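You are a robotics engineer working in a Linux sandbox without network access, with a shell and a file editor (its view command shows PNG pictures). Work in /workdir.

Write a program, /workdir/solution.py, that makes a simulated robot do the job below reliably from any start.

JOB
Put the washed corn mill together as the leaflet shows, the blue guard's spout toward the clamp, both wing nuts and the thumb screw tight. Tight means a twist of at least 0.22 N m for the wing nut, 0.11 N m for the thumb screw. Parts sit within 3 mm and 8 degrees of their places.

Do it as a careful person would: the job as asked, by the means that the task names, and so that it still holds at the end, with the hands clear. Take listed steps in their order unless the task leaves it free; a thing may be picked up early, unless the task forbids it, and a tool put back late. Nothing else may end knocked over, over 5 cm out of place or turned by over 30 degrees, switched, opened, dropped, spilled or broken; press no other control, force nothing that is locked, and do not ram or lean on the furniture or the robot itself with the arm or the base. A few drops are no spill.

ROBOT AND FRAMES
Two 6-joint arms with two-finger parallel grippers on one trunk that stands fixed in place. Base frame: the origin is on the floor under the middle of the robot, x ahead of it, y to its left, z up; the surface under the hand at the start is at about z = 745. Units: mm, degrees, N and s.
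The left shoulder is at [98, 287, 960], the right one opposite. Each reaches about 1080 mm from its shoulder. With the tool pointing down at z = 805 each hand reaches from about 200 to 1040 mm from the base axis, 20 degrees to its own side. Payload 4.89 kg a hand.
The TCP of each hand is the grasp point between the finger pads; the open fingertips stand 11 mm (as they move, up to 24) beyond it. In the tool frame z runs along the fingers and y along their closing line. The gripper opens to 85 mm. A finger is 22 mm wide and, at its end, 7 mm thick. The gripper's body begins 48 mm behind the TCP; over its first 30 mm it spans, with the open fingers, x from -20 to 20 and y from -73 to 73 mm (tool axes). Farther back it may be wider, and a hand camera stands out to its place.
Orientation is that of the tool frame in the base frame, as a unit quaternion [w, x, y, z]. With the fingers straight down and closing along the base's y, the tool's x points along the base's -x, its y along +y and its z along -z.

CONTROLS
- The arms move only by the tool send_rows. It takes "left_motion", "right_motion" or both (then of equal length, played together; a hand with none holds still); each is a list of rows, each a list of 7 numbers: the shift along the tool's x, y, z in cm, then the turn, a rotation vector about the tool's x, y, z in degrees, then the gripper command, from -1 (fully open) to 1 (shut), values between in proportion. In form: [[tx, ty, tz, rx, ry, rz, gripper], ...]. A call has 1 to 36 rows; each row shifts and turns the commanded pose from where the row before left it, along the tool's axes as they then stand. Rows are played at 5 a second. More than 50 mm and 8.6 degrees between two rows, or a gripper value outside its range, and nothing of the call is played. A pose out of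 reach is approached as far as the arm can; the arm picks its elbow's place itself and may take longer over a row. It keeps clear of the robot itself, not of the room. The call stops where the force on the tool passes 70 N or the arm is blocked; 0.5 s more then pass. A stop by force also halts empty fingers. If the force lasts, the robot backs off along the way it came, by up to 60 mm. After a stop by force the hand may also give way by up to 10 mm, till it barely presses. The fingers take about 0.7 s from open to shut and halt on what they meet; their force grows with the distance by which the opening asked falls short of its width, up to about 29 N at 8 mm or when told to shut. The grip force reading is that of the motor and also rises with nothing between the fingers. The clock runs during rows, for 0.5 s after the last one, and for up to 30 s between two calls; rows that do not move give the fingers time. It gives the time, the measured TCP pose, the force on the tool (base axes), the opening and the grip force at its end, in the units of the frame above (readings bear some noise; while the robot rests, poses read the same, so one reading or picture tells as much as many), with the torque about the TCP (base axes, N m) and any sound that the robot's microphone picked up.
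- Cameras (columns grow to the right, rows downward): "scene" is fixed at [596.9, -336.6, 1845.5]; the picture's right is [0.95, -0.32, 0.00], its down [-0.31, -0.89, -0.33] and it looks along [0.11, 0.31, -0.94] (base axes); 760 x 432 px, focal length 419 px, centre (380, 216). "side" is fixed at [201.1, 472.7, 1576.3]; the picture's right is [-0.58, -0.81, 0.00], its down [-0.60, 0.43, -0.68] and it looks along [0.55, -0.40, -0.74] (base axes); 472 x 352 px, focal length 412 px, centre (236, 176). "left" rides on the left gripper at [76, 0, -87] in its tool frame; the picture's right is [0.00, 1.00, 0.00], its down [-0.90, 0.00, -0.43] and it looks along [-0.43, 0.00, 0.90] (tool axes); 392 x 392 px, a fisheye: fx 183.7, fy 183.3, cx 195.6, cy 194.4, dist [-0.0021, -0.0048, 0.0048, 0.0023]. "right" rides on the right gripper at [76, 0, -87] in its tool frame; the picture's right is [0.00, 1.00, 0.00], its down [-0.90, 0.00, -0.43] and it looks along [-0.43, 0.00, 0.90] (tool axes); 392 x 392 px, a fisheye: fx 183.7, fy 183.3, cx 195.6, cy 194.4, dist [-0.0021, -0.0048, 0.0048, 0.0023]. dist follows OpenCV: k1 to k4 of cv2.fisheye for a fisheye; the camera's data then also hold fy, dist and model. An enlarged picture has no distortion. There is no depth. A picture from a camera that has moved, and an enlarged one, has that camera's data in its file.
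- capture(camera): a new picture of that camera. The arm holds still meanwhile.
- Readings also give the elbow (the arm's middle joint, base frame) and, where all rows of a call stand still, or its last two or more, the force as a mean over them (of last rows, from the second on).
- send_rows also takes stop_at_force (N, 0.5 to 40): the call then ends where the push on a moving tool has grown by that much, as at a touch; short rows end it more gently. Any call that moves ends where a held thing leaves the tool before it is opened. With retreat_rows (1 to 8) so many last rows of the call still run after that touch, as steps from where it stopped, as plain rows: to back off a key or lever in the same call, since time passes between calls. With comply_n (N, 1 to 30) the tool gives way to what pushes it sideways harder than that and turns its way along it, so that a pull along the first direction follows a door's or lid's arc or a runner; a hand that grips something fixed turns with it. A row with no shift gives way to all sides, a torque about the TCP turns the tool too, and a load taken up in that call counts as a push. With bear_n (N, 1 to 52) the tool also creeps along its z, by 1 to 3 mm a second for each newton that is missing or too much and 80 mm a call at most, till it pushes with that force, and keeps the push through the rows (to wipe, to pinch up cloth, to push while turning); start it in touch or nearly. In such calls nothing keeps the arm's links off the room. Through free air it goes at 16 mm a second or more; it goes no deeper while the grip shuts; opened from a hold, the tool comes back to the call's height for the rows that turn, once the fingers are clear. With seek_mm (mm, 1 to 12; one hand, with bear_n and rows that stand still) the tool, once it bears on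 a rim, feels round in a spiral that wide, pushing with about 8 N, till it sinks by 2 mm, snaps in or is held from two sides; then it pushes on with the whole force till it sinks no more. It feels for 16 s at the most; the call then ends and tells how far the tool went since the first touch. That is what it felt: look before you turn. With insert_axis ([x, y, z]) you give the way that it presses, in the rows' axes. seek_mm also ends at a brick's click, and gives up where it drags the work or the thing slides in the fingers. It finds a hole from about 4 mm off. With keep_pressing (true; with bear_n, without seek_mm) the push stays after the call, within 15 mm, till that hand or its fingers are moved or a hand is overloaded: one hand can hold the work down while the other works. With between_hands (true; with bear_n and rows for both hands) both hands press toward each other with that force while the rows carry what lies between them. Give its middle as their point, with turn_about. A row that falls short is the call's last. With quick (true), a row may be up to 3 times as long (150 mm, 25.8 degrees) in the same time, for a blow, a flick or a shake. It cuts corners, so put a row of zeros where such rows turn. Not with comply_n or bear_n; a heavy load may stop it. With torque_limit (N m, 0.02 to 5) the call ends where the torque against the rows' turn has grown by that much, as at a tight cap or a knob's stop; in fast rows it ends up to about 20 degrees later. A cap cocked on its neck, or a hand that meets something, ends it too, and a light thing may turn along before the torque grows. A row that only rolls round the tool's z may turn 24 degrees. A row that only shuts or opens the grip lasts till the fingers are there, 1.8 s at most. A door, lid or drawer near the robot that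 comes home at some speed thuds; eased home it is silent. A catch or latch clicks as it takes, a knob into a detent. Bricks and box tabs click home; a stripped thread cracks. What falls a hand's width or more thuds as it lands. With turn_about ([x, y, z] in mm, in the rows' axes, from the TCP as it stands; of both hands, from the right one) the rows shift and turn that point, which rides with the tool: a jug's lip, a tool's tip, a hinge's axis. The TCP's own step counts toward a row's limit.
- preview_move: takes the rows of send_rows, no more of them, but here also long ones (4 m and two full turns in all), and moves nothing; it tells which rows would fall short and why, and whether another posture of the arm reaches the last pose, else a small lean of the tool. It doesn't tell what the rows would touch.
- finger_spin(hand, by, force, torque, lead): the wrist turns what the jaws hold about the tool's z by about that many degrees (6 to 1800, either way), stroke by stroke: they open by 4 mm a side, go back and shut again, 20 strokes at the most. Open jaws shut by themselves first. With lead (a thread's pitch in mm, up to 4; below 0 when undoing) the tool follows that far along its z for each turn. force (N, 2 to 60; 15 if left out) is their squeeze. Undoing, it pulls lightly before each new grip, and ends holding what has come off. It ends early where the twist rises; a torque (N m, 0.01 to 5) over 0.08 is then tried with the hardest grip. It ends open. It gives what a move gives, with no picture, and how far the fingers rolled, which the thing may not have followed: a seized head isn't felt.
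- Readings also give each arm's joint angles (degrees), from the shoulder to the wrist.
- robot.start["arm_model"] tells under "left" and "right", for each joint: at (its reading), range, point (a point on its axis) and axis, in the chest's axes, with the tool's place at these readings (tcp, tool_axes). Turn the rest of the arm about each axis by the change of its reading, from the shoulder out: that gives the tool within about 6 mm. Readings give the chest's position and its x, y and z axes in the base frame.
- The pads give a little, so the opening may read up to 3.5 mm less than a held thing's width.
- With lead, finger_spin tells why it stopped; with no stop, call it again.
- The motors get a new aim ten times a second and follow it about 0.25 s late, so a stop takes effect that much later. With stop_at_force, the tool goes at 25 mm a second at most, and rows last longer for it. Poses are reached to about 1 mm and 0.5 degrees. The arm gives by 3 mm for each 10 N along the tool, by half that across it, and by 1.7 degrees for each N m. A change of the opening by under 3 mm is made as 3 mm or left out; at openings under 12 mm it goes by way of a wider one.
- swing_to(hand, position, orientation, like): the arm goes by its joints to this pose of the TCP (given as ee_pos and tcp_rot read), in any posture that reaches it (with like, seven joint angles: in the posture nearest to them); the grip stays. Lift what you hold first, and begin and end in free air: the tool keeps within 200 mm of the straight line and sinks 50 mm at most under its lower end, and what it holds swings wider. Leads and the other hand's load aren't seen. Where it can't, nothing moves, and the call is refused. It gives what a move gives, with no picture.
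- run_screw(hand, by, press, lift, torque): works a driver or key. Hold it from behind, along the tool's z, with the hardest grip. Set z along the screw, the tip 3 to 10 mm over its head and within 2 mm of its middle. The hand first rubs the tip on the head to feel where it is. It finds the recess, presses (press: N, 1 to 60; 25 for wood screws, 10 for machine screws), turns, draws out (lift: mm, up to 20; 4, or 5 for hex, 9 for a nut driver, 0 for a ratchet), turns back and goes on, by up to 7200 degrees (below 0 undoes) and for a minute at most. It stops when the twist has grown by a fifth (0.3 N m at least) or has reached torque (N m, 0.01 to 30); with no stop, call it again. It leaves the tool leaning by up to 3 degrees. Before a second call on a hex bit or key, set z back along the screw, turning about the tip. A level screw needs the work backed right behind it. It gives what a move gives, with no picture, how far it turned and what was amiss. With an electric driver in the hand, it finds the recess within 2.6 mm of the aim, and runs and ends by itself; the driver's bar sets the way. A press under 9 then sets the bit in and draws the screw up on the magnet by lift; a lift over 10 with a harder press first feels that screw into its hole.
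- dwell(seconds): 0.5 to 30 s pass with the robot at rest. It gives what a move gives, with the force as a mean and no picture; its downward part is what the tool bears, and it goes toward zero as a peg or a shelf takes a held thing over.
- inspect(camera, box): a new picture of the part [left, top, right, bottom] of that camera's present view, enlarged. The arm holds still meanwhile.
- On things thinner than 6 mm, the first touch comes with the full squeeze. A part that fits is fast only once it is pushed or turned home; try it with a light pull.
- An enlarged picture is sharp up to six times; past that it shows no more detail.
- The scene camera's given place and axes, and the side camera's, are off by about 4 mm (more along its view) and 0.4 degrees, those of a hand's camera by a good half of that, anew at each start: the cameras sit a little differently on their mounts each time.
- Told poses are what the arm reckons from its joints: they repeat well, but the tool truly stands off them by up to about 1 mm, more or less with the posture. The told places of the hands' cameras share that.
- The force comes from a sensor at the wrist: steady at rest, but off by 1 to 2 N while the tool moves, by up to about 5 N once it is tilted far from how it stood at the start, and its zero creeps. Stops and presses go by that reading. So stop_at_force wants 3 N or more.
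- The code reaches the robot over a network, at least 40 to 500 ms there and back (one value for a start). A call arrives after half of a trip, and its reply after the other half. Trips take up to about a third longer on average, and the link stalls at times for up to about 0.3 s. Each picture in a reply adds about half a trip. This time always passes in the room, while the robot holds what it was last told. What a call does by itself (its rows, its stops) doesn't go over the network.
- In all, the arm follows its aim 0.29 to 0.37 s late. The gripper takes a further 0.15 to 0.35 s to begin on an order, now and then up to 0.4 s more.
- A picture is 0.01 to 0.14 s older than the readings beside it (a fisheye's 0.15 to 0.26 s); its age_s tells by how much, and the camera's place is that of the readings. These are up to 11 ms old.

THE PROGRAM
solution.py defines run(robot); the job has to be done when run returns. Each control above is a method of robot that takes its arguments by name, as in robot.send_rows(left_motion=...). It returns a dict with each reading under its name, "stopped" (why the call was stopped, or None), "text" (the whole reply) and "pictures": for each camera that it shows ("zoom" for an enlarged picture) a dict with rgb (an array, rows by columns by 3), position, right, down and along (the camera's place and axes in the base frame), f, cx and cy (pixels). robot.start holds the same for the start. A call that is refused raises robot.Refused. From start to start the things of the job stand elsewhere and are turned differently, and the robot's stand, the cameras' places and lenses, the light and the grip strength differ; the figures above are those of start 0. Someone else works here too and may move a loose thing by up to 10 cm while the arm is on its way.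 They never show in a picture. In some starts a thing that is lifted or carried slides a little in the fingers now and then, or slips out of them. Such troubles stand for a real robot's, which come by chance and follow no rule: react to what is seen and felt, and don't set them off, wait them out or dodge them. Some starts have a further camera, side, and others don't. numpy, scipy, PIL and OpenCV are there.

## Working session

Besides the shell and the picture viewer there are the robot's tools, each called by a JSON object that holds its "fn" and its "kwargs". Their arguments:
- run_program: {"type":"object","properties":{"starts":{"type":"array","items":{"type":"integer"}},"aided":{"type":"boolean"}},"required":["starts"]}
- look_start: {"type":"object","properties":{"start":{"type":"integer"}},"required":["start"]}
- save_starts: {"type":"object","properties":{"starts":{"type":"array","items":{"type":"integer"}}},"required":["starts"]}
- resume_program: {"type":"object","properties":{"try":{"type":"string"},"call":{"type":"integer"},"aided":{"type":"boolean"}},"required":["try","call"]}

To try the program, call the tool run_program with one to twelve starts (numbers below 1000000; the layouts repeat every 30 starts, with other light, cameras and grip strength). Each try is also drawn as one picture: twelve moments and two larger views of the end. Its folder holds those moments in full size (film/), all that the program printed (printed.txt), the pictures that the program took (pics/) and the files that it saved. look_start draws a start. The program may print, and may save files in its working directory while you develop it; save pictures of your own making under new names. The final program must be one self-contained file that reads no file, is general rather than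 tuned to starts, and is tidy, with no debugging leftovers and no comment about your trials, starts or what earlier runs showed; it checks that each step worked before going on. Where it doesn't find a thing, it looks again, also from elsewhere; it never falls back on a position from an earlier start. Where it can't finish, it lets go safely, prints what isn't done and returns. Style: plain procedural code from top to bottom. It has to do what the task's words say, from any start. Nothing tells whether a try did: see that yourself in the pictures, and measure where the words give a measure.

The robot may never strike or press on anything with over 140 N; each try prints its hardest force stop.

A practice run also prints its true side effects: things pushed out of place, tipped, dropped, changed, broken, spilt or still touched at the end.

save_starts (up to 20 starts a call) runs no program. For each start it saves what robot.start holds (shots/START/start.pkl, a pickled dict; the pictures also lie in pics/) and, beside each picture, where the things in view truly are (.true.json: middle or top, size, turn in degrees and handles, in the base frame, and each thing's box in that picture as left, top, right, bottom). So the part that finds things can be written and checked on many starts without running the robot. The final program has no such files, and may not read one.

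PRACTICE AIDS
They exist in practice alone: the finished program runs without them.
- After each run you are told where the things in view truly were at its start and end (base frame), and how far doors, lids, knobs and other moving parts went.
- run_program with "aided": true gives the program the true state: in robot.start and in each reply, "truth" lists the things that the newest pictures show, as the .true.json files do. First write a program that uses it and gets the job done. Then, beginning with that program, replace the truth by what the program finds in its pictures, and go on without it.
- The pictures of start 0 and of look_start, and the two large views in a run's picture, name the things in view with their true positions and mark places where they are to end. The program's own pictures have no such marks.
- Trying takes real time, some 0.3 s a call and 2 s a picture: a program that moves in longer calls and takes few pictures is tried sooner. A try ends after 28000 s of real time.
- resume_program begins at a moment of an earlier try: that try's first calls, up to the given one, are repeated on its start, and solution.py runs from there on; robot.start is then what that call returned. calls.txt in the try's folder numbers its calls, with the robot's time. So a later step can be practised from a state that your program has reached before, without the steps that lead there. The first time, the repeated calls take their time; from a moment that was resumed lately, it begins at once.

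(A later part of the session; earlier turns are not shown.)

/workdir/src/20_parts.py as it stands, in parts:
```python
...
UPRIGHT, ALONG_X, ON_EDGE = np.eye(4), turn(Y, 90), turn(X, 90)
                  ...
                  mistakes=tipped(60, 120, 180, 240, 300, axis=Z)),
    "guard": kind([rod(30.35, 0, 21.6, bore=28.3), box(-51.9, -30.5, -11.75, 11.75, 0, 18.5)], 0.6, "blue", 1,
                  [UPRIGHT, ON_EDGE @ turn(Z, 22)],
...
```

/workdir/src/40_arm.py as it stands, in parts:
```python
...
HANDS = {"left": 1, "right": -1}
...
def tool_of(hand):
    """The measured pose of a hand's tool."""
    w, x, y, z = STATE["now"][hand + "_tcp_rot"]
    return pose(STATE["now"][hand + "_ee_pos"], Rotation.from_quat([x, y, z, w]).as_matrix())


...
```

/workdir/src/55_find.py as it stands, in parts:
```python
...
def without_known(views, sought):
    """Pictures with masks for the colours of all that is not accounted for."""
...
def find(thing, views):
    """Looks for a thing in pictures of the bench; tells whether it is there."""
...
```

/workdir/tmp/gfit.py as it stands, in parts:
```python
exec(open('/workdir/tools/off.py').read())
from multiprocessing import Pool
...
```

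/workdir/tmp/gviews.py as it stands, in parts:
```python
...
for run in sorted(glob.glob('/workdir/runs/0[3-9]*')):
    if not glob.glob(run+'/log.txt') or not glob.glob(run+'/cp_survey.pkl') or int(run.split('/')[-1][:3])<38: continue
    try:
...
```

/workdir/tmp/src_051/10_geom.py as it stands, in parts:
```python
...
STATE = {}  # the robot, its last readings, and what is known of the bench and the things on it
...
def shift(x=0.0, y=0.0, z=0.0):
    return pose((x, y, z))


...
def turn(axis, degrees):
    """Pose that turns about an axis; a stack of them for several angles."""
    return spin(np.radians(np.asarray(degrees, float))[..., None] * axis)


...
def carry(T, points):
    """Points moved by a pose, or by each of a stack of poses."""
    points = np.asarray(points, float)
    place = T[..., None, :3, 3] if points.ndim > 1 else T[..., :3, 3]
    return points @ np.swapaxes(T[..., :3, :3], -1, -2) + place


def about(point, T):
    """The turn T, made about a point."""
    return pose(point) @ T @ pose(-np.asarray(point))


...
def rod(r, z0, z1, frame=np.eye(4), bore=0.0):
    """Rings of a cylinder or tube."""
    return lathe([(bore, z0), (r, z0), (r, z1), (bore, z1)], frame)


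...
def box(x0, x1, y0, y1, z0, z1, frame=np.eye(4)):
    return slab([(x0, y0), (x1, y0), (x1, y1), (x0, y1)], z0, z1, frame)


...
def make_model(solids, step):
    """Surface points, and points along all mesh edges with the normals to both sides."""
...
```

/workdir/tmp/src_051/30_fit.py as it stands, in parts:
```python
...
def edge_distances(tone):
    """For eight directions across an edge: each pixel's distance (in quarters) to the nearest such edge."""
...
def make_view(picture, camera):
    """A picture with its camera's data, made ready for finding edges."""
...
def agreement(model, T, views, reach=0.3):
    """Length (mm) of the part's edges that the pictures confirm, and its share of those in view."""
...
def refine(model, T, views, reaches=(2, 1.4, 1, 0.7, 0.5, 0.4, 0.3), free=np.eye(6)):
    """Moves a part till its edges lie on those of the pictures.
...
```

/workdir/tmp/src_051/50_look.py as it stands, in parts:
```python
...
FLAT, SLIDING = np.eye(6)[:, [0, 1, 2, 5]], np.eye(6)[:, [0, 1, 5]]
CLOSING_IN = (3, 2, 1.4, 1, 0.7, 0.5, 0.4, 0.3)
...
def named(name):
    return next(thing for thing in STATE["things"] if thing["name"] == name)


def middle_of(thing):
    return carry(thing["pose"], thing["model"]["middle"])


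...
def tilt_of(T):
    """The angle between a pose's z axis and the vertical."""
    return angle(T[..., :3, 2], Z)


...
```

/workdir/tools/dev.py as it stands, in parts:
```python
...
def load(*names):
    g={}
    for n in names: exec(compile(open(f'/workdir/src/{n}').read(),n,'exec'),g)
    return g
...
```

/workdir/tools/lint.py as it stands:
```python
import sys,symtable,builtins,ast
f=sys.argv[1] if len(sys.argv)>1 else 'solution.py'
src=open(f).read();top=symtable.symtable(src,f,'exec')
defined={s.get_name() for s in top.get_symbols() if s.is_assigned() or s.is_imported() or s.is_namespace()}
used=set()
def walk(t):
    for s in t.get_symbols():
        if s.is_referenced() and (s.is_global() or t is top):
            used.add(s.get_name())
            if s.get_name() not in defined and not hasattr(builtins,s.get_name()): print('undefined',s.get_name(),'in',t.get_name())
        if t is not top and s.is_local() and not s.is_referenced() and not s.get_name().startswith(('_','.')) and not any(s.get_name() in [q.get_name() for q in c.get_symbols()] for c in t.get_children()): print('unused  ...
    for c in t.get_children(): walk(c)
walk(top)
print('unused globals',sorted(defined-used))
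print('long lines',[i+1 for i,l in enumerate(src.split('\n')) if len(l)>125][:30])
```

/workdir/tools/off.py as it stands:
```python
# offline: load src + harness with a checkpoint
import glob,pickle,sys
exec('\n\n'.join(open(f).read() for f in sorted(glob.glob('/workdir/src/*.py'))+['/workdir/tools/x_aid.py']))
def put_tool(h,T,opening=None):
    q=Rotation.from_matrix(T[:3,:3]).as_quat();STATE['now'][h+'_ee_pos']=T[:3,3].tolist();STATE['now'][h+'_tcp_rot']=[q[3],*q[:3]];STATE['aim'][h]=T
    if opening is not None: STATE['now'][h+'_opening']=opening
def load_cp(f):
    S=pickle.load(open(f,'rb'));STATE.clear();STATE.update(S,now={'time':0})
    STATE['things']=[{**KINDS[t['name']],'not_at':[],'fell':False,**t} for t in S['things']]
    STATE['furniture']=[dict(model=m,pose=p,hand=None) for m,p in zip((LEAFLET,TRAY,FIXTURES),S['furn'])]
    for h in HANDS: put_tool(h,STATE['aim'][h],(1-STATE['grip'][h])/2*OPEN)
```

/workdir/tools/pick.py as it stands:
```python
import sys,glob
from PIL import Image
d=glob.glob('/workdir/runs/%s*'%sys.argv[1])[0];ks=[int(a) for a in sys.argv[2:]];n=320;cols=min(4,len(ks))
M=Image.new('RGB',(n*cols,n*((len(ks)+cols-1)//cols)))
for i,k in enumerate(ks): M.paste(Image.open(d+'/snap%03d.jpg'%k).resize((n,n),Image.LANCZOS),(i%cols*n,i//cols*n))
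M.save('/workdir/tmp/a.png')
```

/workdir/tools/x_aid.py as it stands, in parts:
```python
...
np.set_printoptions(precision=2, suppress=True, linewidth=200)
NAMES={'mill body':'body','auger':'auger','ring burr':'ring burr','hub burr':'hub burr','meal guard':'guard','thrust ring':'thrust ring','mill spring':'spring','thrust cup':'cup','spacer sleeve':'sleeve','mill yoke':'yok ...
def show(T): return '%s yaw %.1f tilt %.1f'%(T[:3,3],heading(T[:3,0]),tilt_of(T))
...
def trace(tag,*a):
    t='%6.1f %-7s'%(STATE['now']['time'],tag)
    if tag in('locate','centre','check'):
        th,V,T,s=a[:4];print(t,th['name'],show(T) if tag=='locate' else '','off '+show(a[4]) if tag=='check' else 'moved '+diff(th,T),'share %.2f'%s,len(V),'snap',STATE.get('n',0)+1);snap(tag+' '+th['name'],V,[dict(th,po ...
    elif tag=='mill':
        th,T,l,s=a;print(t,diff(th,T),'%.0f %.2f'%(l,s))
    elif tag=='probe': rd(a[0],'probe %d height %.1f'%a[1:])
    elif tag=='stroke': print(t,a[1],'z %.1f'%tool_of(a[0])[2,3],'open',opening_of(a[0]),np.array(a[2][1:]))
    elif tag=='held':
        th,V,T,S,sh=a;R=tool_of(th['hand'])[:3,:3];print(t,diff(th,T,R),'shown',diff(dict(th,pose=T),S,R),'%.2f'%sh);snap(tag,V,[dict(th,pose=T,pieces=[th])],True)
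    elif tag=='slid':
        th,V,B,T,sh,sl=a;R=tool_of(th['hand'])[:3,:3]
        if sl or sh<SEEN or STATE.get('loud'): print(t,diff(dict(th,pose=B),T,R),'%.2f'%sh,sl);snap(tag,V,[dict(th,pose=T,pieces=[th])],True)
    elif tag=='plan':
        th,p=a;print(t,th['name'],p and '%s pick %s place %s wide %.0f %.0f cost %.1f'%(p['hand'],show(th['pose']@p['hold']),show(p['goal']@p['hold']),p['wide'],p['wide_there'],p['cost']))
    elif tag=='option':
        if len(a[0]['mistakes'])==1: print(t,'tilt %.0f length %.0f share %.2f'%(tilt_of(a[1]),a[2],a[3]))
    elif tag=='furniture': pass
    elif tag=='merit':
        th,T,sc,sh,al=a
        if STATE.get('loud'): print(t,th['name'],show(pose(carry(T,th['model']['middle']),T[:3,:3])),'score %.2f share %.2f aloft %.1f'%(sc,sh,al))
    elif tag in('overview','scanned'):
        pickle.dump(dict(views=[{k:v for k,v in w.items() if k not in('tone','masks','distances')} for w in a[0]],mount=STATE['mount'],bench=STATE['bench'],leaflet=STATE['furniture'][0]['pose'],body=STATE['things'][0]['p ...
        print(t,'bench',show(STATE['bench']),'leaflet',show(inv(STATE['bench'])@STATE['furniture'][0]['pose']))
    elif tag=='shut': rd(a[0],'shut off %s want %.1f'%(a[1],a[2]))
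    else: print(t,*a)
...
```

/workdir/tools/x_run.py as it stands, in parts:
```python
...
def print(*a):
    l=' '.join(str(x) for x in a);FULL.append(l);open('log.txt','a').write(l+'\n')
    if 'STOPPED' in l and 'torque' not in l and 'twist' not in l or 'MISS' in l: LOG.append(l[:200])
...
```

```bash
cd /workdir; cat > tmp/resurvey.py <<'EOF'
exec(open('/workdir/tools/off.py').read())
import os
F=[f for f in sorted(glob.glob('/workdir/runs/0[3-9]*/scanned.pkl')) if os.path.exists(f.replace('scanned','cp_survey')) and int(f.split('/')[-2][:3])>=38][int(sys.argv[1])::2]
for f in F:
    load_cp(f.replace('scanned','cp_survey'));d=pickle.load(open(f,'rb'));V=d['views']
    for v in V: v['tone']=cv2.GaussianBlur(np.log(v['rgb'].astype(np.float32)+25),(0,0),0.8);v['distances']=edge_distances(v['tone'])
    old={id(t):t['pose'] for t in STATE['things']}
    for t in STATE['things'][4:]: t['pose']=None
    V=without_known(V,None);out=[]
    for n in ('guard','hub burr','ring burr'):
        t=named(n);t0=time.time();ok=find(t,V)
        e=np.linalg.norm(middle_of(t)-carry(old[id(t)],t['model']['middle'])) if ok else -1
        out.append('%s %.0f/%.0f %.0fs'%(n[:4],e,tilt_of(t['pose']) if ok else -1,time.time()-t0))
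        if not ok or e>4 or tilt_of(t['pose'])>10: out.append('!!!')
    print(f.split('/')[-2],' '.join(out),flush=True)
EOF
(timeout 570 ./py tmp/resurvey.py 0 > tmp/m1.txt 2>&1 &  timeout 570 ./py tmp/resurvey.py 1 > tmp/m2.txt 2>&1; wait); cat tmp/m1.txt tmp/m2.txt | wc -l; grep -h '!!!' tmp/m1.txt tmp/m2.txt; tail -3 tmp/m1.txt
```

```text
40
038_start6 guar 0/0 7s hub  0/19 16s !!! ring 0/0 13s
039_start13 guar 0/0 7s hub  0/0 6s ring 0/17 4s !!!
040_start0 guar 0/0 6s hub  0/0 16s ring 0/19 12s !!!
043_start30 guar 0/0 6s hub  0/0 19s ring 0/18 13s !!!
039_start12 guar 0/0 6s hub  0/0 11s ring 0/18 8s !!!
040_start1 guar 0/0 7s hub  0/0 10s ring 0/16 8s !!!
043_start31 guar 0/0 7s hub  0/0 9s ring 0/16 7s !!!
048_start51 guar 0/0 5s hub  0/16 13s !!! ring 0/0 9s
048_start56 guar 0/0 10s hub  0/0 14s ring 0/0 11s
050_start62 guar 0/0 9s hub  0/0 8s ring 0/0 6s
050_start75 guar 0/0 6s hub  0/0 9s ring 0/0 7s
```

```bash
cd /workdir; cat tools/build.py; ls tmp/*hook* 2>/dev/null | head; sed -n 244,248p runs/056_start124/calls.txt; head -3 runs/056_start124/calls.txt; grep -n "fell\|not_at" src/* | cut -c1-170
```

```text
import sys,glob,base64,pickle
args=sys.argv[1:];tail=''
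for a in [a for a in args if a.endswith('.pkl')]:
    args.remove(a);b=open(a,'rb').read();tail='\nSAVED=%r\n'%base64.b64encode(b);print('resume at call',pickle.loads(b)['calls'])
files=sorted(glob.glob('/workdir/src/*.py'))+args
open('/workdir/solution.py','w').write('\n\n'.join(open(f).read() for f in files)+tail)
244 482.5 s inspect
245 484.9 s send_rows
246 486.4 s send_rows
247 488.6 s send_rows
248 490.4 s send_rows
1 3.1 s send_rows
2 5.3 s send_rows
3 5.5 s inspect
src/40_arm.py:155:    thing.update(hand=None, fell=True, pose=shift(z=np.max(floor_under(points) - points[:, 2])) @ thing["pose"])
src/55_find.py:141:    for place in thing["not_at"]:
src/65_move.py:70:    doubt = 1 if thing["fell"] else 0.9  # only a fall is likely to have turned it over
src/65_move.py:89:            thing.update(pose=grounded(thing, T, views), not_at=[])
src/65_move.py:92:            thing["not_at"].append(middle_of(thing))
src/80_run.py:13:    STATE["things"] = [dict(kind, name=name, pose=None, hand=None, seat=None, fell=False, tried=[], not_at=[])
```

```bash
cd /workdir; cat > tmp/hook.py <<'EOF'
_restore=restore
def restore(robot):
    _restore(robot);STATE['robot'].n=246
    STATE['aim']={h:tool_of(h) for h in HANDS};STATE['grip']['left']=1.0;STATE['parked']={'right'}
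    g=named('guard');g['fell']=True;g['pose']=shift(-10,0,0)@g['pose']
STEPS=STEPS[:4]
EOF
./py tools/build.py tools/x_aid.py tools/x_run.py tmp/hook.py runs/056_start124/cp_03.pkl; ./py tools/lint.py | grep -v "unused local"
```

```text
resume at call 231
unused globals ['begin_aided', 'get', 'run', 'txt']
long lines [1063, 2094, 2097, 2099, 2101, 2105, 2111, 2114, 2116, 2122, 2124, 2130, 2138, 2151, 2163, 2170, 2181, 2209, 2219]
```

{"fn": "resume_program", "kwargs": {"try": "056_start124", "call": 246, "aided": true}}

```text
start 124: the program ran to its end; ended at 578 s after 38 calls; force stops 0; side effects: none; picture: runs/057_start124/film.png
truly, at the start (base frame, mm): mill body middle [880.0, -82.0, 826.0], turned 12.0 degrees; auger middle [871.0, -240.0, 769.0], turned 88.0 degrees; ring burr middle [789.0, 320.0, 758.0], turned 93.0 degrees; hub burr middle [835.0, 210.0, 763.0], turned -90.0 degrees; meal guard middle [876.0, 90.0, 765.0], turned 2.0 degrees; thrust ring middle [882.0, -471.0, 757.0], turned -157.0 degrees; mill spring middle [868.0, -397.0, 761.0], turned 52.0 degrees; thrust cup middle [1055.0, -355.0, 751.0], turned 3.0 degrees; mill yoke middle [980.0, 220.0, 779.0], turned 0.0 degrees; spacer sleeve middle [692.0, 339.0, 753.0], turned 87.0 degrees; fibre washer middle [755.0, 180.0, 766.0], turned -90.0 degrees; spacer sleeve middle [923.0, 349.0, 760.0], turned -13.0 degrees; fibre washer middle [755.0, 120.0, 766.0], turned -90.0 degrees; mill hopper middle [780.0, -329.0, 796.0], turned 90.0 degrees; wing nut middle [944.0, 280.0, 764.0], turned 82.0 degrees; wing nut middle [923.0, 174.0, 764.0], turned 176.0 degrees
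truly, at the end (base frame, mm): mill body middle [771.0, -71.0, 826.0], turned 118.0 degrees; auger middle [749.0, -29.0, 824.0], turned -73.0 degrees; ring burr middle [749.0, -28.0, 843.0], turned 58.0 degrees; hub burr middle [749.0, -29.0, 857.0], turned -71.0 degrees; meal guard middle [753.0, -37.0, 850.0], turned 118.0 degrees; thrust ring middle [882.0, -471.0, 757.0], turned -157.0 degrees; mill spring middle [868.0, -397.0, 761.0], turned 52.0 degrees; thrust cup middle [1055.0, -355.0, 751.0], turned 3.0 degrees; mill yoke middle [980.0, 220.0, 779.0], turned 0.0 degrees; spacer sleeve middle [692.0, 339.0, 753.0], turned 87.0 degrees; fibre washer middle [755.0, 180.0, 766.0], turned -90.0 degrees; spacer sleeve middle [923.0, 349.0, 760.0], turned -13.0 degrees; fibre washer middle [755.0, 120.0, 766.0], turned -90.0 degrees; mill hopper middle [780.0, -329.0, 796.0], turned 90.0 degrees; wing nut middle [944.0, 280.0, 764.0], turned 83.0 degrees; wing nut middle [923.0, 174.0, 764.0], turned 176.0 degrees
fitted 4 picks [1, 0, 0, 2, 1, 1, 1, 0, 0, 0, 0, 0, 0, 0, 0, 0, 0] t 577.7 calls 284 cpu 25 wall 289 in calls {'send_rows': 41, 'inspect': 7}
```

```bash
cd /workdir; cut -c1-200 runs/057_start124/log.txt; ./py tools/pick.py 057_start124 1 2 3 4 5 6 7 8 9 10 11 12 2>&1 | tail -1
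```

```text
 495.3 option  tilt 4 length 79 share 0.05
 495.3 option  tilt 175 length 89 share 0.06
 495.3 locate  guard [882.56  85.22 770.99] yaw -72.4 tilt 174.5 moved [12.74  7.83 -2.97] [-144.9  100.7    6.6] share 0.06 2 snap 1
 513.9 option  tilt 90 length 770 share 0.66
 513.9 option  tilt 90 length 779 share 0.66
 513.9 locate  guard [853.37 163.11 784.99] yaw 119.5 tilt 90.3 moved [-0.46  0.16 -0.93] [-83.7 146.1  63. ] share 0.66 2 snap 3
 513.9 plan    guard left pick [833.69 160.89 794.65] yaw -130.9 tilt 132.6 place [844.44 290.45 789.84] yaw -128.3 tilt 140.7 wide 83 83 cost 8.4
 528.8 centre  guard  moved [0.   0.91 0.06] [0. 0. 0.] share 0.63 1 snap 5
   534.8 shut off [0.03 0.47 0.01] want 60.7 [833.5, 162.1, 794.4] F [-3.0, -1.2, 4.1] M [0.1, -0.07, 0.2] open 62.1 | 
 534.8 held    [-0.52  0.32 -0.  ] [-0.21  0.02  0.26] shown [ 0.92  0.09 -2.27] [-0.68  0.17 -0.06] 0.82
 545.6 centre  body  moved [-0.83  0.67 -0.1 ] [ 0.   0.  -0.1] share 0.61 1 snap 7
   557.6 probe 0 height -0.1 [746.7, -17.6, 857.5] F [-2.5, -0.6, 6.8] M [0.03, -0.12, 0.25] open 62.1 | 
 566.4 mill    [-0.26  1.7  -0.3 ] [ 0.   0.  -1.1] 1840 0.57
 566.4 check   guard  off [ 0.92 -0.1   0.09] yaw -0.4 tilt 0.0 share 0.78 2 snap 8
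 566.4 FITTED 3 guard
FileNotFoundError: [Errno 2] No such file or directory: '/workdir/runs/057_start124/snap010.jpg'
```

```bash
cd /workdir; ./py tools/pick.py 057_start124 3 4 5 6 7 8 9; grep -h "check   guard" runs/05[016]*/log.txt | grep -o "share [0-9.]*" | sort | uniq -c | tr '\n' ' '
```

```text
      1 share 0.65       1 share 0.66       1 share 0.69       2 share 0.71       2 share 0.72       2 share 0.74       1 share 0.75       1 share 0.76       2 share 0.78       1 share 0.79       1 share 0.80       2 share 0.81 
```

View /workdir/tmp/a.png

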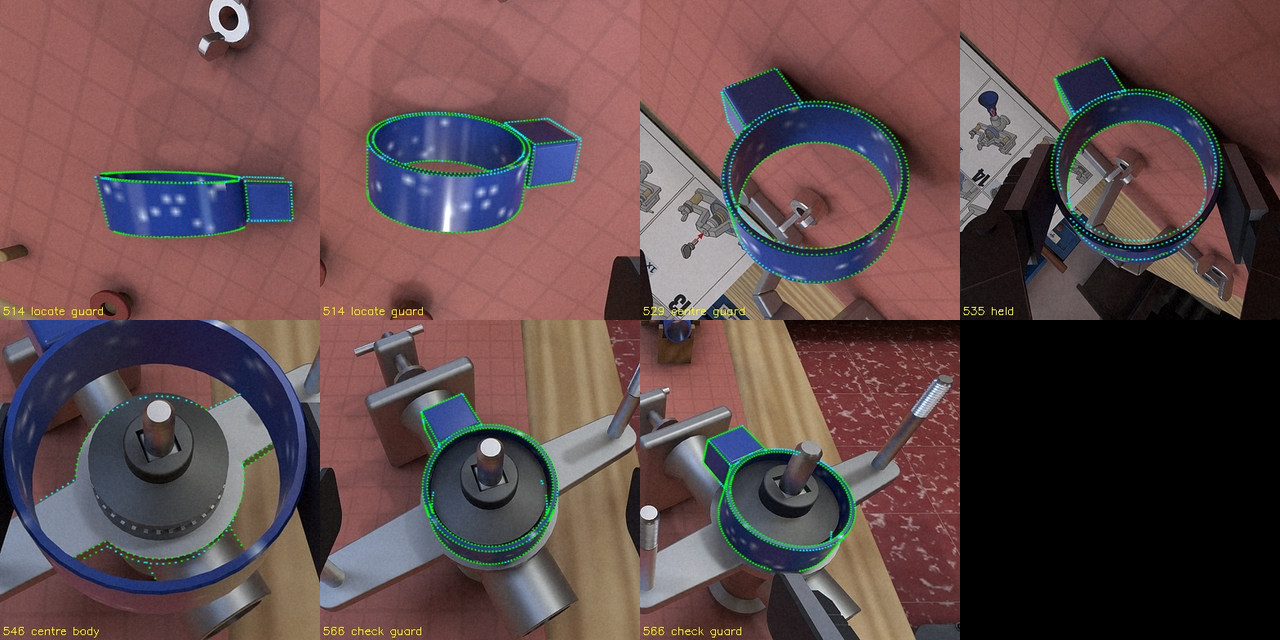

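```bash
cd /workdir; ls runs/057_start124/pics | grep png; cat > tmp/big.py <<'EOF'
import cv2,glob,numpy as np
F=sorted(glob.glob('/workdir/runs/057_start124/pics/*_zoom.png'))
G=sorted(glob.glob('/workdir/runs/056_start124/pics/*_zoom.png'))
a=cv2.imread(F[4]);b=cv2.imread(F[5])
print(len(F))
cv2.imwrite('/workdir/tmp/a.png',np.vstack([cv2.resize(a[190:310,100:380],None,fx=4.5,fy=4.5,interpolation=cv2.INTER_CUBIC),cv2.resize(b[120:300,50:330],None,fx=4.5,fy=4.5,interpolation=cv2.INTER_CUBIC)]))
EOF
./py tmp/big.py
```

```text
287_zoom.png
289_zoom.png
292_zoom.png
294_zoom.png
296_zoom.png
298_zoom.png
301_zoom.png
306_zoom.png
308_zoom.png
310_zoom.png
312_zoom.png
322_zoom.png
324_zoom.png
13
```

View /workdir/tmp/a.png

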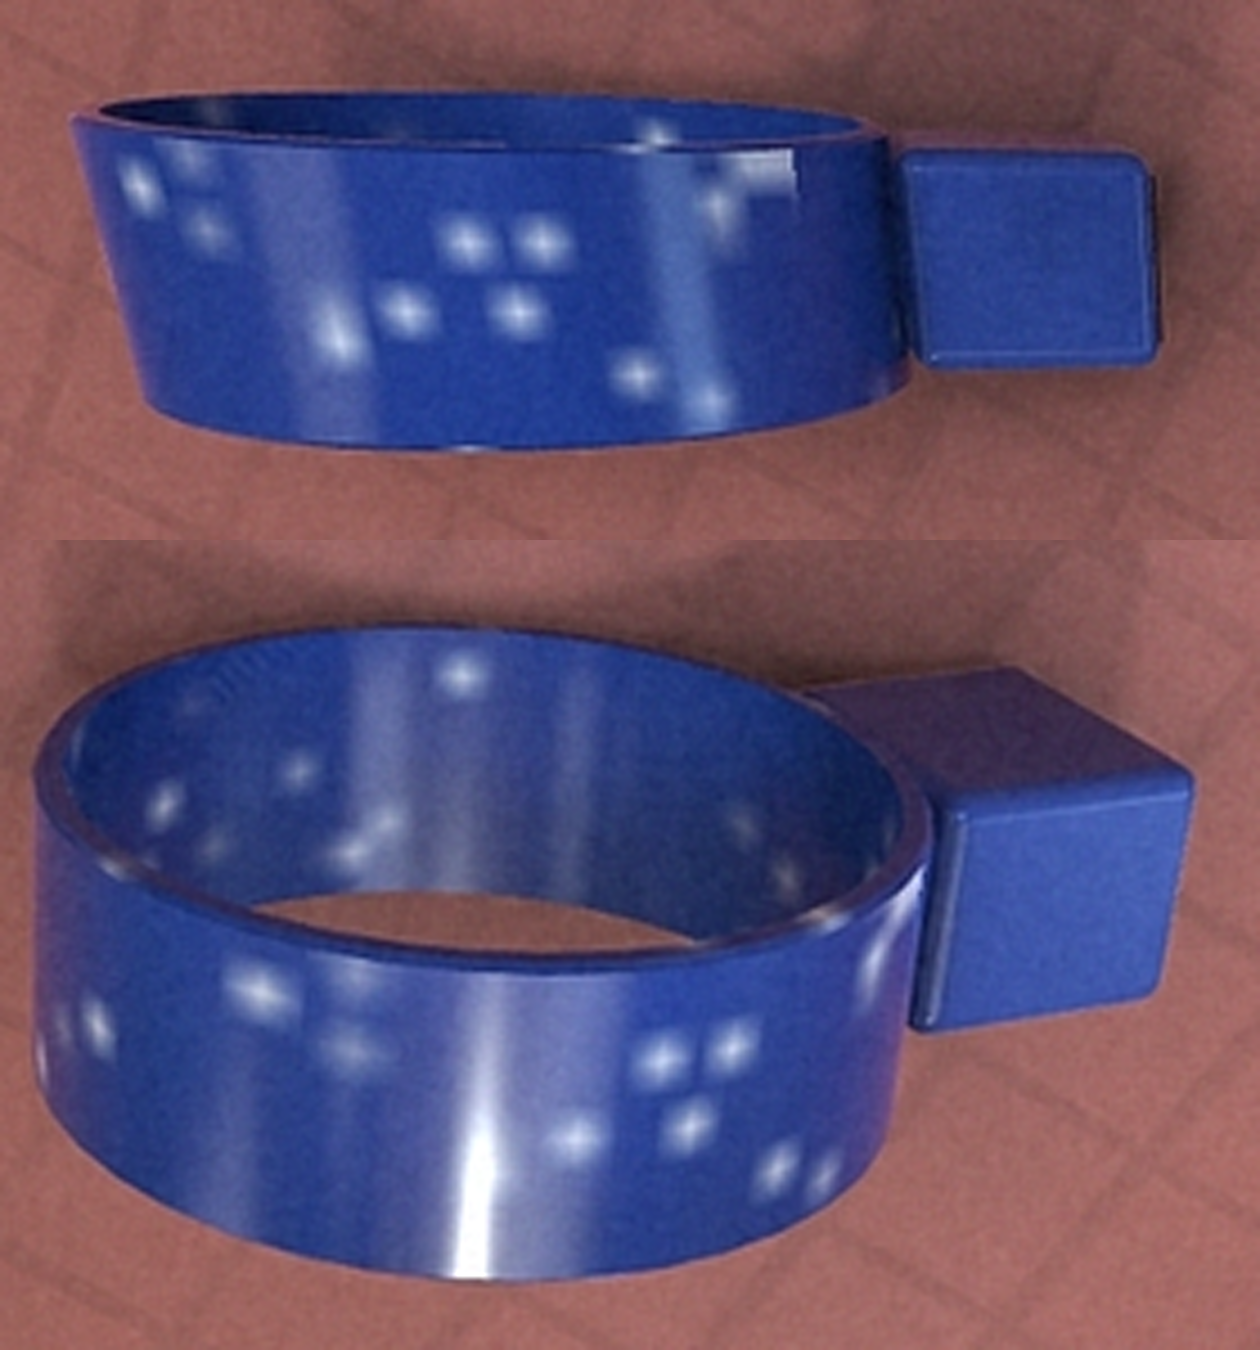

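```bash
cd /workdir; cat > tmp/gfit2.py <<'EOF'
exec(open('/workdir/tools/off.py').read())
import json
load_cp('runs/056_start124/cp_03.pkl');STATE['mount']['scene']=np.eye(4)
D=pickle.load(open('/workdir/tmp/gviews.pkl','rb'))
def view(run,n):
    j=json.load(open('runs/%s/pics/%03d_zoom.json'%(run,n)));j['rgb']=cv2.imread('runs/%s/pics/%03d_zoom.png'%(run,n))[...,::-1].copy();return make_view(j,'left')
E=[view('057_start124',296),view('057_start124',298)];TE=pickle.load(open('tmp/edgeT.pkl','rb'))
def r(m,T,V,free):
    o=[]
    for M in (UPRIGHT,turn(X,180)):
        A=refine(m,T@about(m['middle'],M),V,CLOSING_IN,free);l,s=agreement(m,A,V);o.append((l*(1-.25/s),s))
    return o[1][0]/o[0][0],o[0][1]
for z0,z1 in ((0,18.5),(.8,18.5),(1.2,18.5),(.8,19),(1.2,19),(.8,18.1)):
    m=make_model([rod(30.35,0,21.6,bore=28.3),box(-51.9,-30.5,-11.75,11.75,z0,z1)],.6)
    R=np.array([r(m,T,V,FLAT) for n,T,V in D])
    print(z0,z1,'flat',np.percentile(R[:,0],[0,50,90,97,100]).round(2),'share %.3f'%R[:,1].mean(),'edge',np.round(r(m,TE,E,np.eye(6)),2),flush=True)
EOF
./py tmp/gfit2.py
```

```text
0 18.5 flat [0.85 0.92 0.97 0.99 1.  ] share 0.717 edge [1.02 0.64]
0.8 18.5 flat [0.85 0.93 0.98 1.   1.01] share 0.719 edge [0.98 0.66]
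1.2 18.5 flat [0.81 0.93 0.97 0.98 0.99] share 0.721 edge [1.02 0.67]
0.8 19 flat [0.87 0.94 0.98 1.   1.02] share 0.714 edge [0.96 0.67]
1.2 19 flat [0.89 0.95 0.98 0.99 1.  ] share 0.715 edge [0.98 0.68]
0.8 18.1 flat [0.83 0.94 0.98 1.02 1.05] share 0.716 edge [0.95 0.67]
```

```bash
cd /workdir; sed -i 's/box(-51.9, -30.5, -11.75, 11.75, 0, 18.5)\], 0.6/box(-51.9, -30.5, -11.75, 11.75, 0.8, 18.5)], 0.6/' src/20_parts.py; grep -n '"guard": kind' -A5 src/20_parts.py; ./py tools/final.py; ./py tools/lint.py | grep -v "unused local"; grep -n "trace\|SAVED\|pickle\|open(" solution.py; wc -l solution.py; cat tools/final.py; cat src/68_body.py src/75_threads.py
```

```text
92:    "guard": kind([rod(30.35, 0, 21.6, bore=28.3), box(-51.9, -30.5, -11.75, 11.75, 0.8, 18.5)], 0.6, "blue", 1,
93-                  [UPRIGHT, ON_EDGE @ turn(Z, 22)],
94-                  [pinch(11, 60.7, (7, 4), (60, 75, 90, 105, 120)), pinch(10, 23.5, (6, 3), (90,), x=-42, cost=2),
95-                   pinch(10.8, 21.6, (8,), (-22, 22), 90, x=26, cost=4)],
96-                  (0, 30, 58, 180), 58, (90, 22, 158), mistakes=tipped(180)),
97-    "hub burr": kind([lathe([(6.5, 0.85, 4), (27, 0.85), (27, 5.9), (13, 10), (12.95, 19), (6.5, 19, 4)])], 0.6,
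2065 lines
unused globals ['run']
long lines []
2064 solution.py
# builds the final solution.py: src without the trace statements
import ast,glob,re
src='\n\n'.join(open(f).read() for f in sorted(glob.glob('/workdir/src/*.py')))
drop=set()
for n in ast.walk(ast.parse(src)):
    if isinstance(n,ast.Expr) and isinstance(n.value,ast.Call) and getattr(n.value.func,'id','')=='trace': drop|=set(range(n.lineno,n.end_lineno+1))
out='\n'.join(l for i,l in enumerate(src.split('\n'),1) if i not in drop)
out=re.sub(r'\n{4,}','\n\n\n',out).rstrip('\n')+'\n'
ast.parse(out);open('/workdir/solution.py','w').write(out);print(len(out.split('\n')),'lines')
# ---------------------------------------------------------------- standing the body where it can be worked on

HOPPER_ROOM = skin_of([box(60, 190, -50, 50, 10, 220)], 20)


def reach_over(hand, points):
    """Joint slack of a hand that points straight down at points."""
    return slack(hand, pose(points) @ turn(Z, heading(points - shoulder(hand))) @ DOWN)


def least_gap(tree, poses, points):
    """For each pose, how near (up to 100) the points come to those of the tree."""
    return tree.query(carry(poses, points), distance_upper_bound=100)[0].min(-1).clip(0, 100)


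def workable(poses, spare):
    """Which poses of the body let the hands turn its nuts and screw, and leave room for the hopper."""
    feet = carry(inv(STATE["bench"]) @ poses, [(0, 0, 0), (-86, 30, 0), (-86, -30, 0), (-135, 0, 0)])
    good = np.all(np.abs(feet[..., :2]) < MAT_HALF - [[22], [-2], [-2], [-4]] - spare / 2, (1, 2))
    for hand, spots in (("left", [(0, y, z) for y in STUDS for z in (140, 200)]),
                        ("right", [(0, 0, 240), (110, 0, 70)])):
        good &= reach_over(hand, carry(poses, spots)).min(1) > spare
    fixed = KDTree(obstacles(STATE["things"]))
    good[good] = least_gap(fixed, poses[good], HOPPER_ROOM) > 14 + spare / 2
    return good


def whole_mill():
    """The body with all that is fitted to it, as one thing."""
    body, fitted = named("body"), [thing for thing in STATE["things"] if thing["seat"] is not None]
    clouds = {key: np.concatenate([body["model"][key], *[carry(t["seat"], t["model"][key]) for t in fitted]])
              for key in ("hull", "rough")}
    return dict(body, pieces=[body, *fitted], model=dict(body["model"], **clouds))


def place_mill(T):
    """Notes a new pose of the body on the mat, and of all that is fitted to it."""
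    T = named("body")["pose"] = shift(z=STATE["bench"][2, 3] - T[2, 3]) @ T
    for thing in STATE["things"]:
        if thing["seat"] is not None:
            thing["pose"] = T @ thing["seat"]


def locate_mill():
    """Measures anew where the mill stands."""
    body = named("body")
    locate(body, nearer_hand(middle_of(body)))
    place_mill(body["pose"])


def plan_mill(mill, parts, apart):
    """A short, low and clear way to a workable pose that far apart from the points parts: the plan, and the height."""
    x, y, yaw = np.mgrid[-120:61:15, -200:201:20, 0:360:15].reshape(3, -1)
    goals = STATE["bench"] @ pose(np.c_[x, y, 0 * x]) @ turn(Z, yaw)
    goals = goals[workable(goals, 14)]
    others, points = KDTree(obstacles(pieces_of(mill))), thin(mill["model"]["rough"], 12)
    beside = least_gap(KDTree(parts * [1, 1, 0]), shift(z=-STATE["bench"][2, 3]) @ goals, thin(points * [1, 1, 0], 12))
    marks = [(0, 0, 0), (-140, 0, 0)]
    far = np.linalg.norm(carry(goals, marks) - carry(mill["pose"], marks), axis=-1).sum(1)
    gaps = least_gap(others, goals, points)
    off_middle = carry(inv(STATE["bench"]), goals[:, :3, 3])[:, 0]
    costs = far / 200 + 30 / (gaps + 1) + 90 / (beside + 5) + (off_middle / 120) ** 2
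    order = np.argsort(costs)
    order = order[(gaps[order] > 12) & (beside[order] >= apart)]
    needed = min(least_gap(others, mill["pose"], points) - 2, 12)
    for height in (0, 25, 50, 100):
        ways = ((k, shift(z=height) @ straight(mill["pose"], goals[k], 12)) for k in order[:400])
        clear = list(islice((k for k, way in ways if least_gap(others, way, points).min() > needed), 12))
        plan = plan_move(mill, goals[clear], costs[clear], 12 * Z, slant=20) if clear else None
        if plan is not None:
            return plan, height
    return None, 0


def shift_mill(parts, apart=0):
    """Moves the mill, just off the mat, to a better place away from the points parts; tells whether there is one."""
    body = named("body")
    plan, height = plan_mill(whole_mill(), parts, apart)
    trace("plan", body, plan)
    if plan is not None:
        hand = plan["hand"]
        if pick(body, plan, (height + 10) * Z):
            goal = plan["goal"] @ inv(body["grip"])
            if glide(hand, shift(z=height + 10) @ goal, 20) and body["hand"]:
                glide(hand, goal, 8)
            let_go(hand, plan["wide_there"])
        place_mill(body["pose"])
        locate_mill()
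    return plan is not None


def stand_mill(spare):
    """Shifts the mill if it stands out of reach or with its socket blocked."""
    body = named("body")
    for _ in range(5):
        if workable(body["pose"][None], spare)[0] or not shift_mill(obstacles([body, *STATE["furniture"]])):
            return


def make_room(thing):
    """Frees a thing that can't be pinched where it lies: the mill is drawn away, or the thing is pushed."""
    own = placed(thing, "rough")
    gap = cdist(own[:, :2], placed(whole_mill(), "rough")[:, :2]).min()
    if caught(thing) or gap < 40 and own[:, 2].min() < STATE["bench"][2, 3] + 8 and shift_mill(own, gap + 15):
        return
    nudge(thing)
    if gap < 40:
        locate_mill()
# ---------------------------------------------------------------- tightening


def roll(hand, degrees, step, sink=0.0, **options):
    """Turns the tool about its axis while it sinks along it."""
    share = np.linspace(0, 1, int(abs(degrees) / step) + 2)[1:]
    return play(hand, list(STATE["aim"][hand] @ turn(Z, degrees * share) @ pose(sink * share[:, None] * Z)), **options)


def twist_of(hand):
    """The torque on a wrist about the vertical; above 0 where a thread resists."""
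    return STATE["now"][hand + "_wrist_torque"][2]


def run_down(hand, thread, strokes):
    """Turns what stands between the fingers by half turns; tells whether it came tight.

    It is pressed lightly at first, and turned slowly near the end, in small steps once it resists."""
    level, idle = STATE["aim"][hand][2, 3], [twist_of(hand)]
    for stroke in range(strokes + 6):
        set_fingers(hand, 0)
        if abs(opening_of(hand) - thread["width"]) > 3.5:
            trace("missed", opening_of(hand))
            return False
        twists, wary = [0], 0
        for _ in range(50):
            left = joints(hand, STATE["aim"][hand])[5] + 90
            if left < (-60 if wary > 0 else 1):
                break
            if wary > 0:
                free = roll(hand, 3, 4)
            elif stroke < strokes - 4:
                free = roll(hand, left, 23, PITCH / 2 + 1, torque_limit=0.15)
            else:
                free = roll(hand, left, 6, PITCH / 2, torque_limit=0.13)
            twists.append(twist_of(hand) - np.median(idle))
            wary = 4 if not free or twists[-1] > 0.09 else wary - 1
            if min(twists[-2:]) > thread["twist"]:
                trace("tight", stroke, strokes, np.array(twists), np.median(idle))
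                return True
        trace("stroke", hand, stroke, twists)
        set_fingers(hand, thread["wide"])
        roll(hand, -180, 23, STATE["aim"][hand][2, 3] - level)
        idle.append(twist_of(hand))
    return False


def tighten(thing, home):
    """Takes a nut or screw from above and runs it down to its home, a pose in the body's frame."""
    thread = THREADS[thing["name"]]
    rise = (inv(named("body")["pose"] @ home) @ thing["pose"])[2, 3]

    def grasp_poses():
        height = (named("body")["pose"] @ home)[2, 3] + thread["tips"] + finger_tip(thread["width"])
        return shift(*thing["pose"][:2, 3], height) @ turn(Z, heading(thing["pose"][:3, 0]) + np.array([0, 180])) @ DOWN

    hand = max(HANDS, key=lambda hand: reach_over(hand, grasp_poses()[0, :3, 3] + BACK_OFF * Z))
    k = np.argmin(np.abs(joints(hand, grasp_poses())[:, 5] - 20))
    set_fingers(hand, thread["wide"])
    tight = False
    if travel(hand, shift(z=BACK_OFF) @ grasp_poses()[k]):
        if centre(hand, thing) and glide(hand, grasp_poses()[k], 5, stop_at_force=8):
            tight = run_down(hand, thread, max(int(2 * rise / PITCH), 0))
        let_go(hand, thread["wide"])
    else:
        locate_mill()
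    yaw = heading((inv(named("body")["pose"]) @ tool_of(hand))[:3, 0])
    return seated(thing, home @ turn(Z, yaw), hand) and tight


def fasten(thing, step):
    """Puts a nut or screw on its thread and makes it tight."""
    for attempt in range(4):
        home = inv(named("body")["pose"]) @ seat_of(step)
        home = shift(*home[:2, 3], THREADS[thing["name"]]["home"])
        if attempt == 0 or np.linalg.norm((middle_of(thing) - seat_of(step)[:3, 3])[:2]) > 5:
            fit(thing, step)
        if tighten(thing, home):
            return
    raise RuntimeError(f"the {thing['name']} would not come tight")
```

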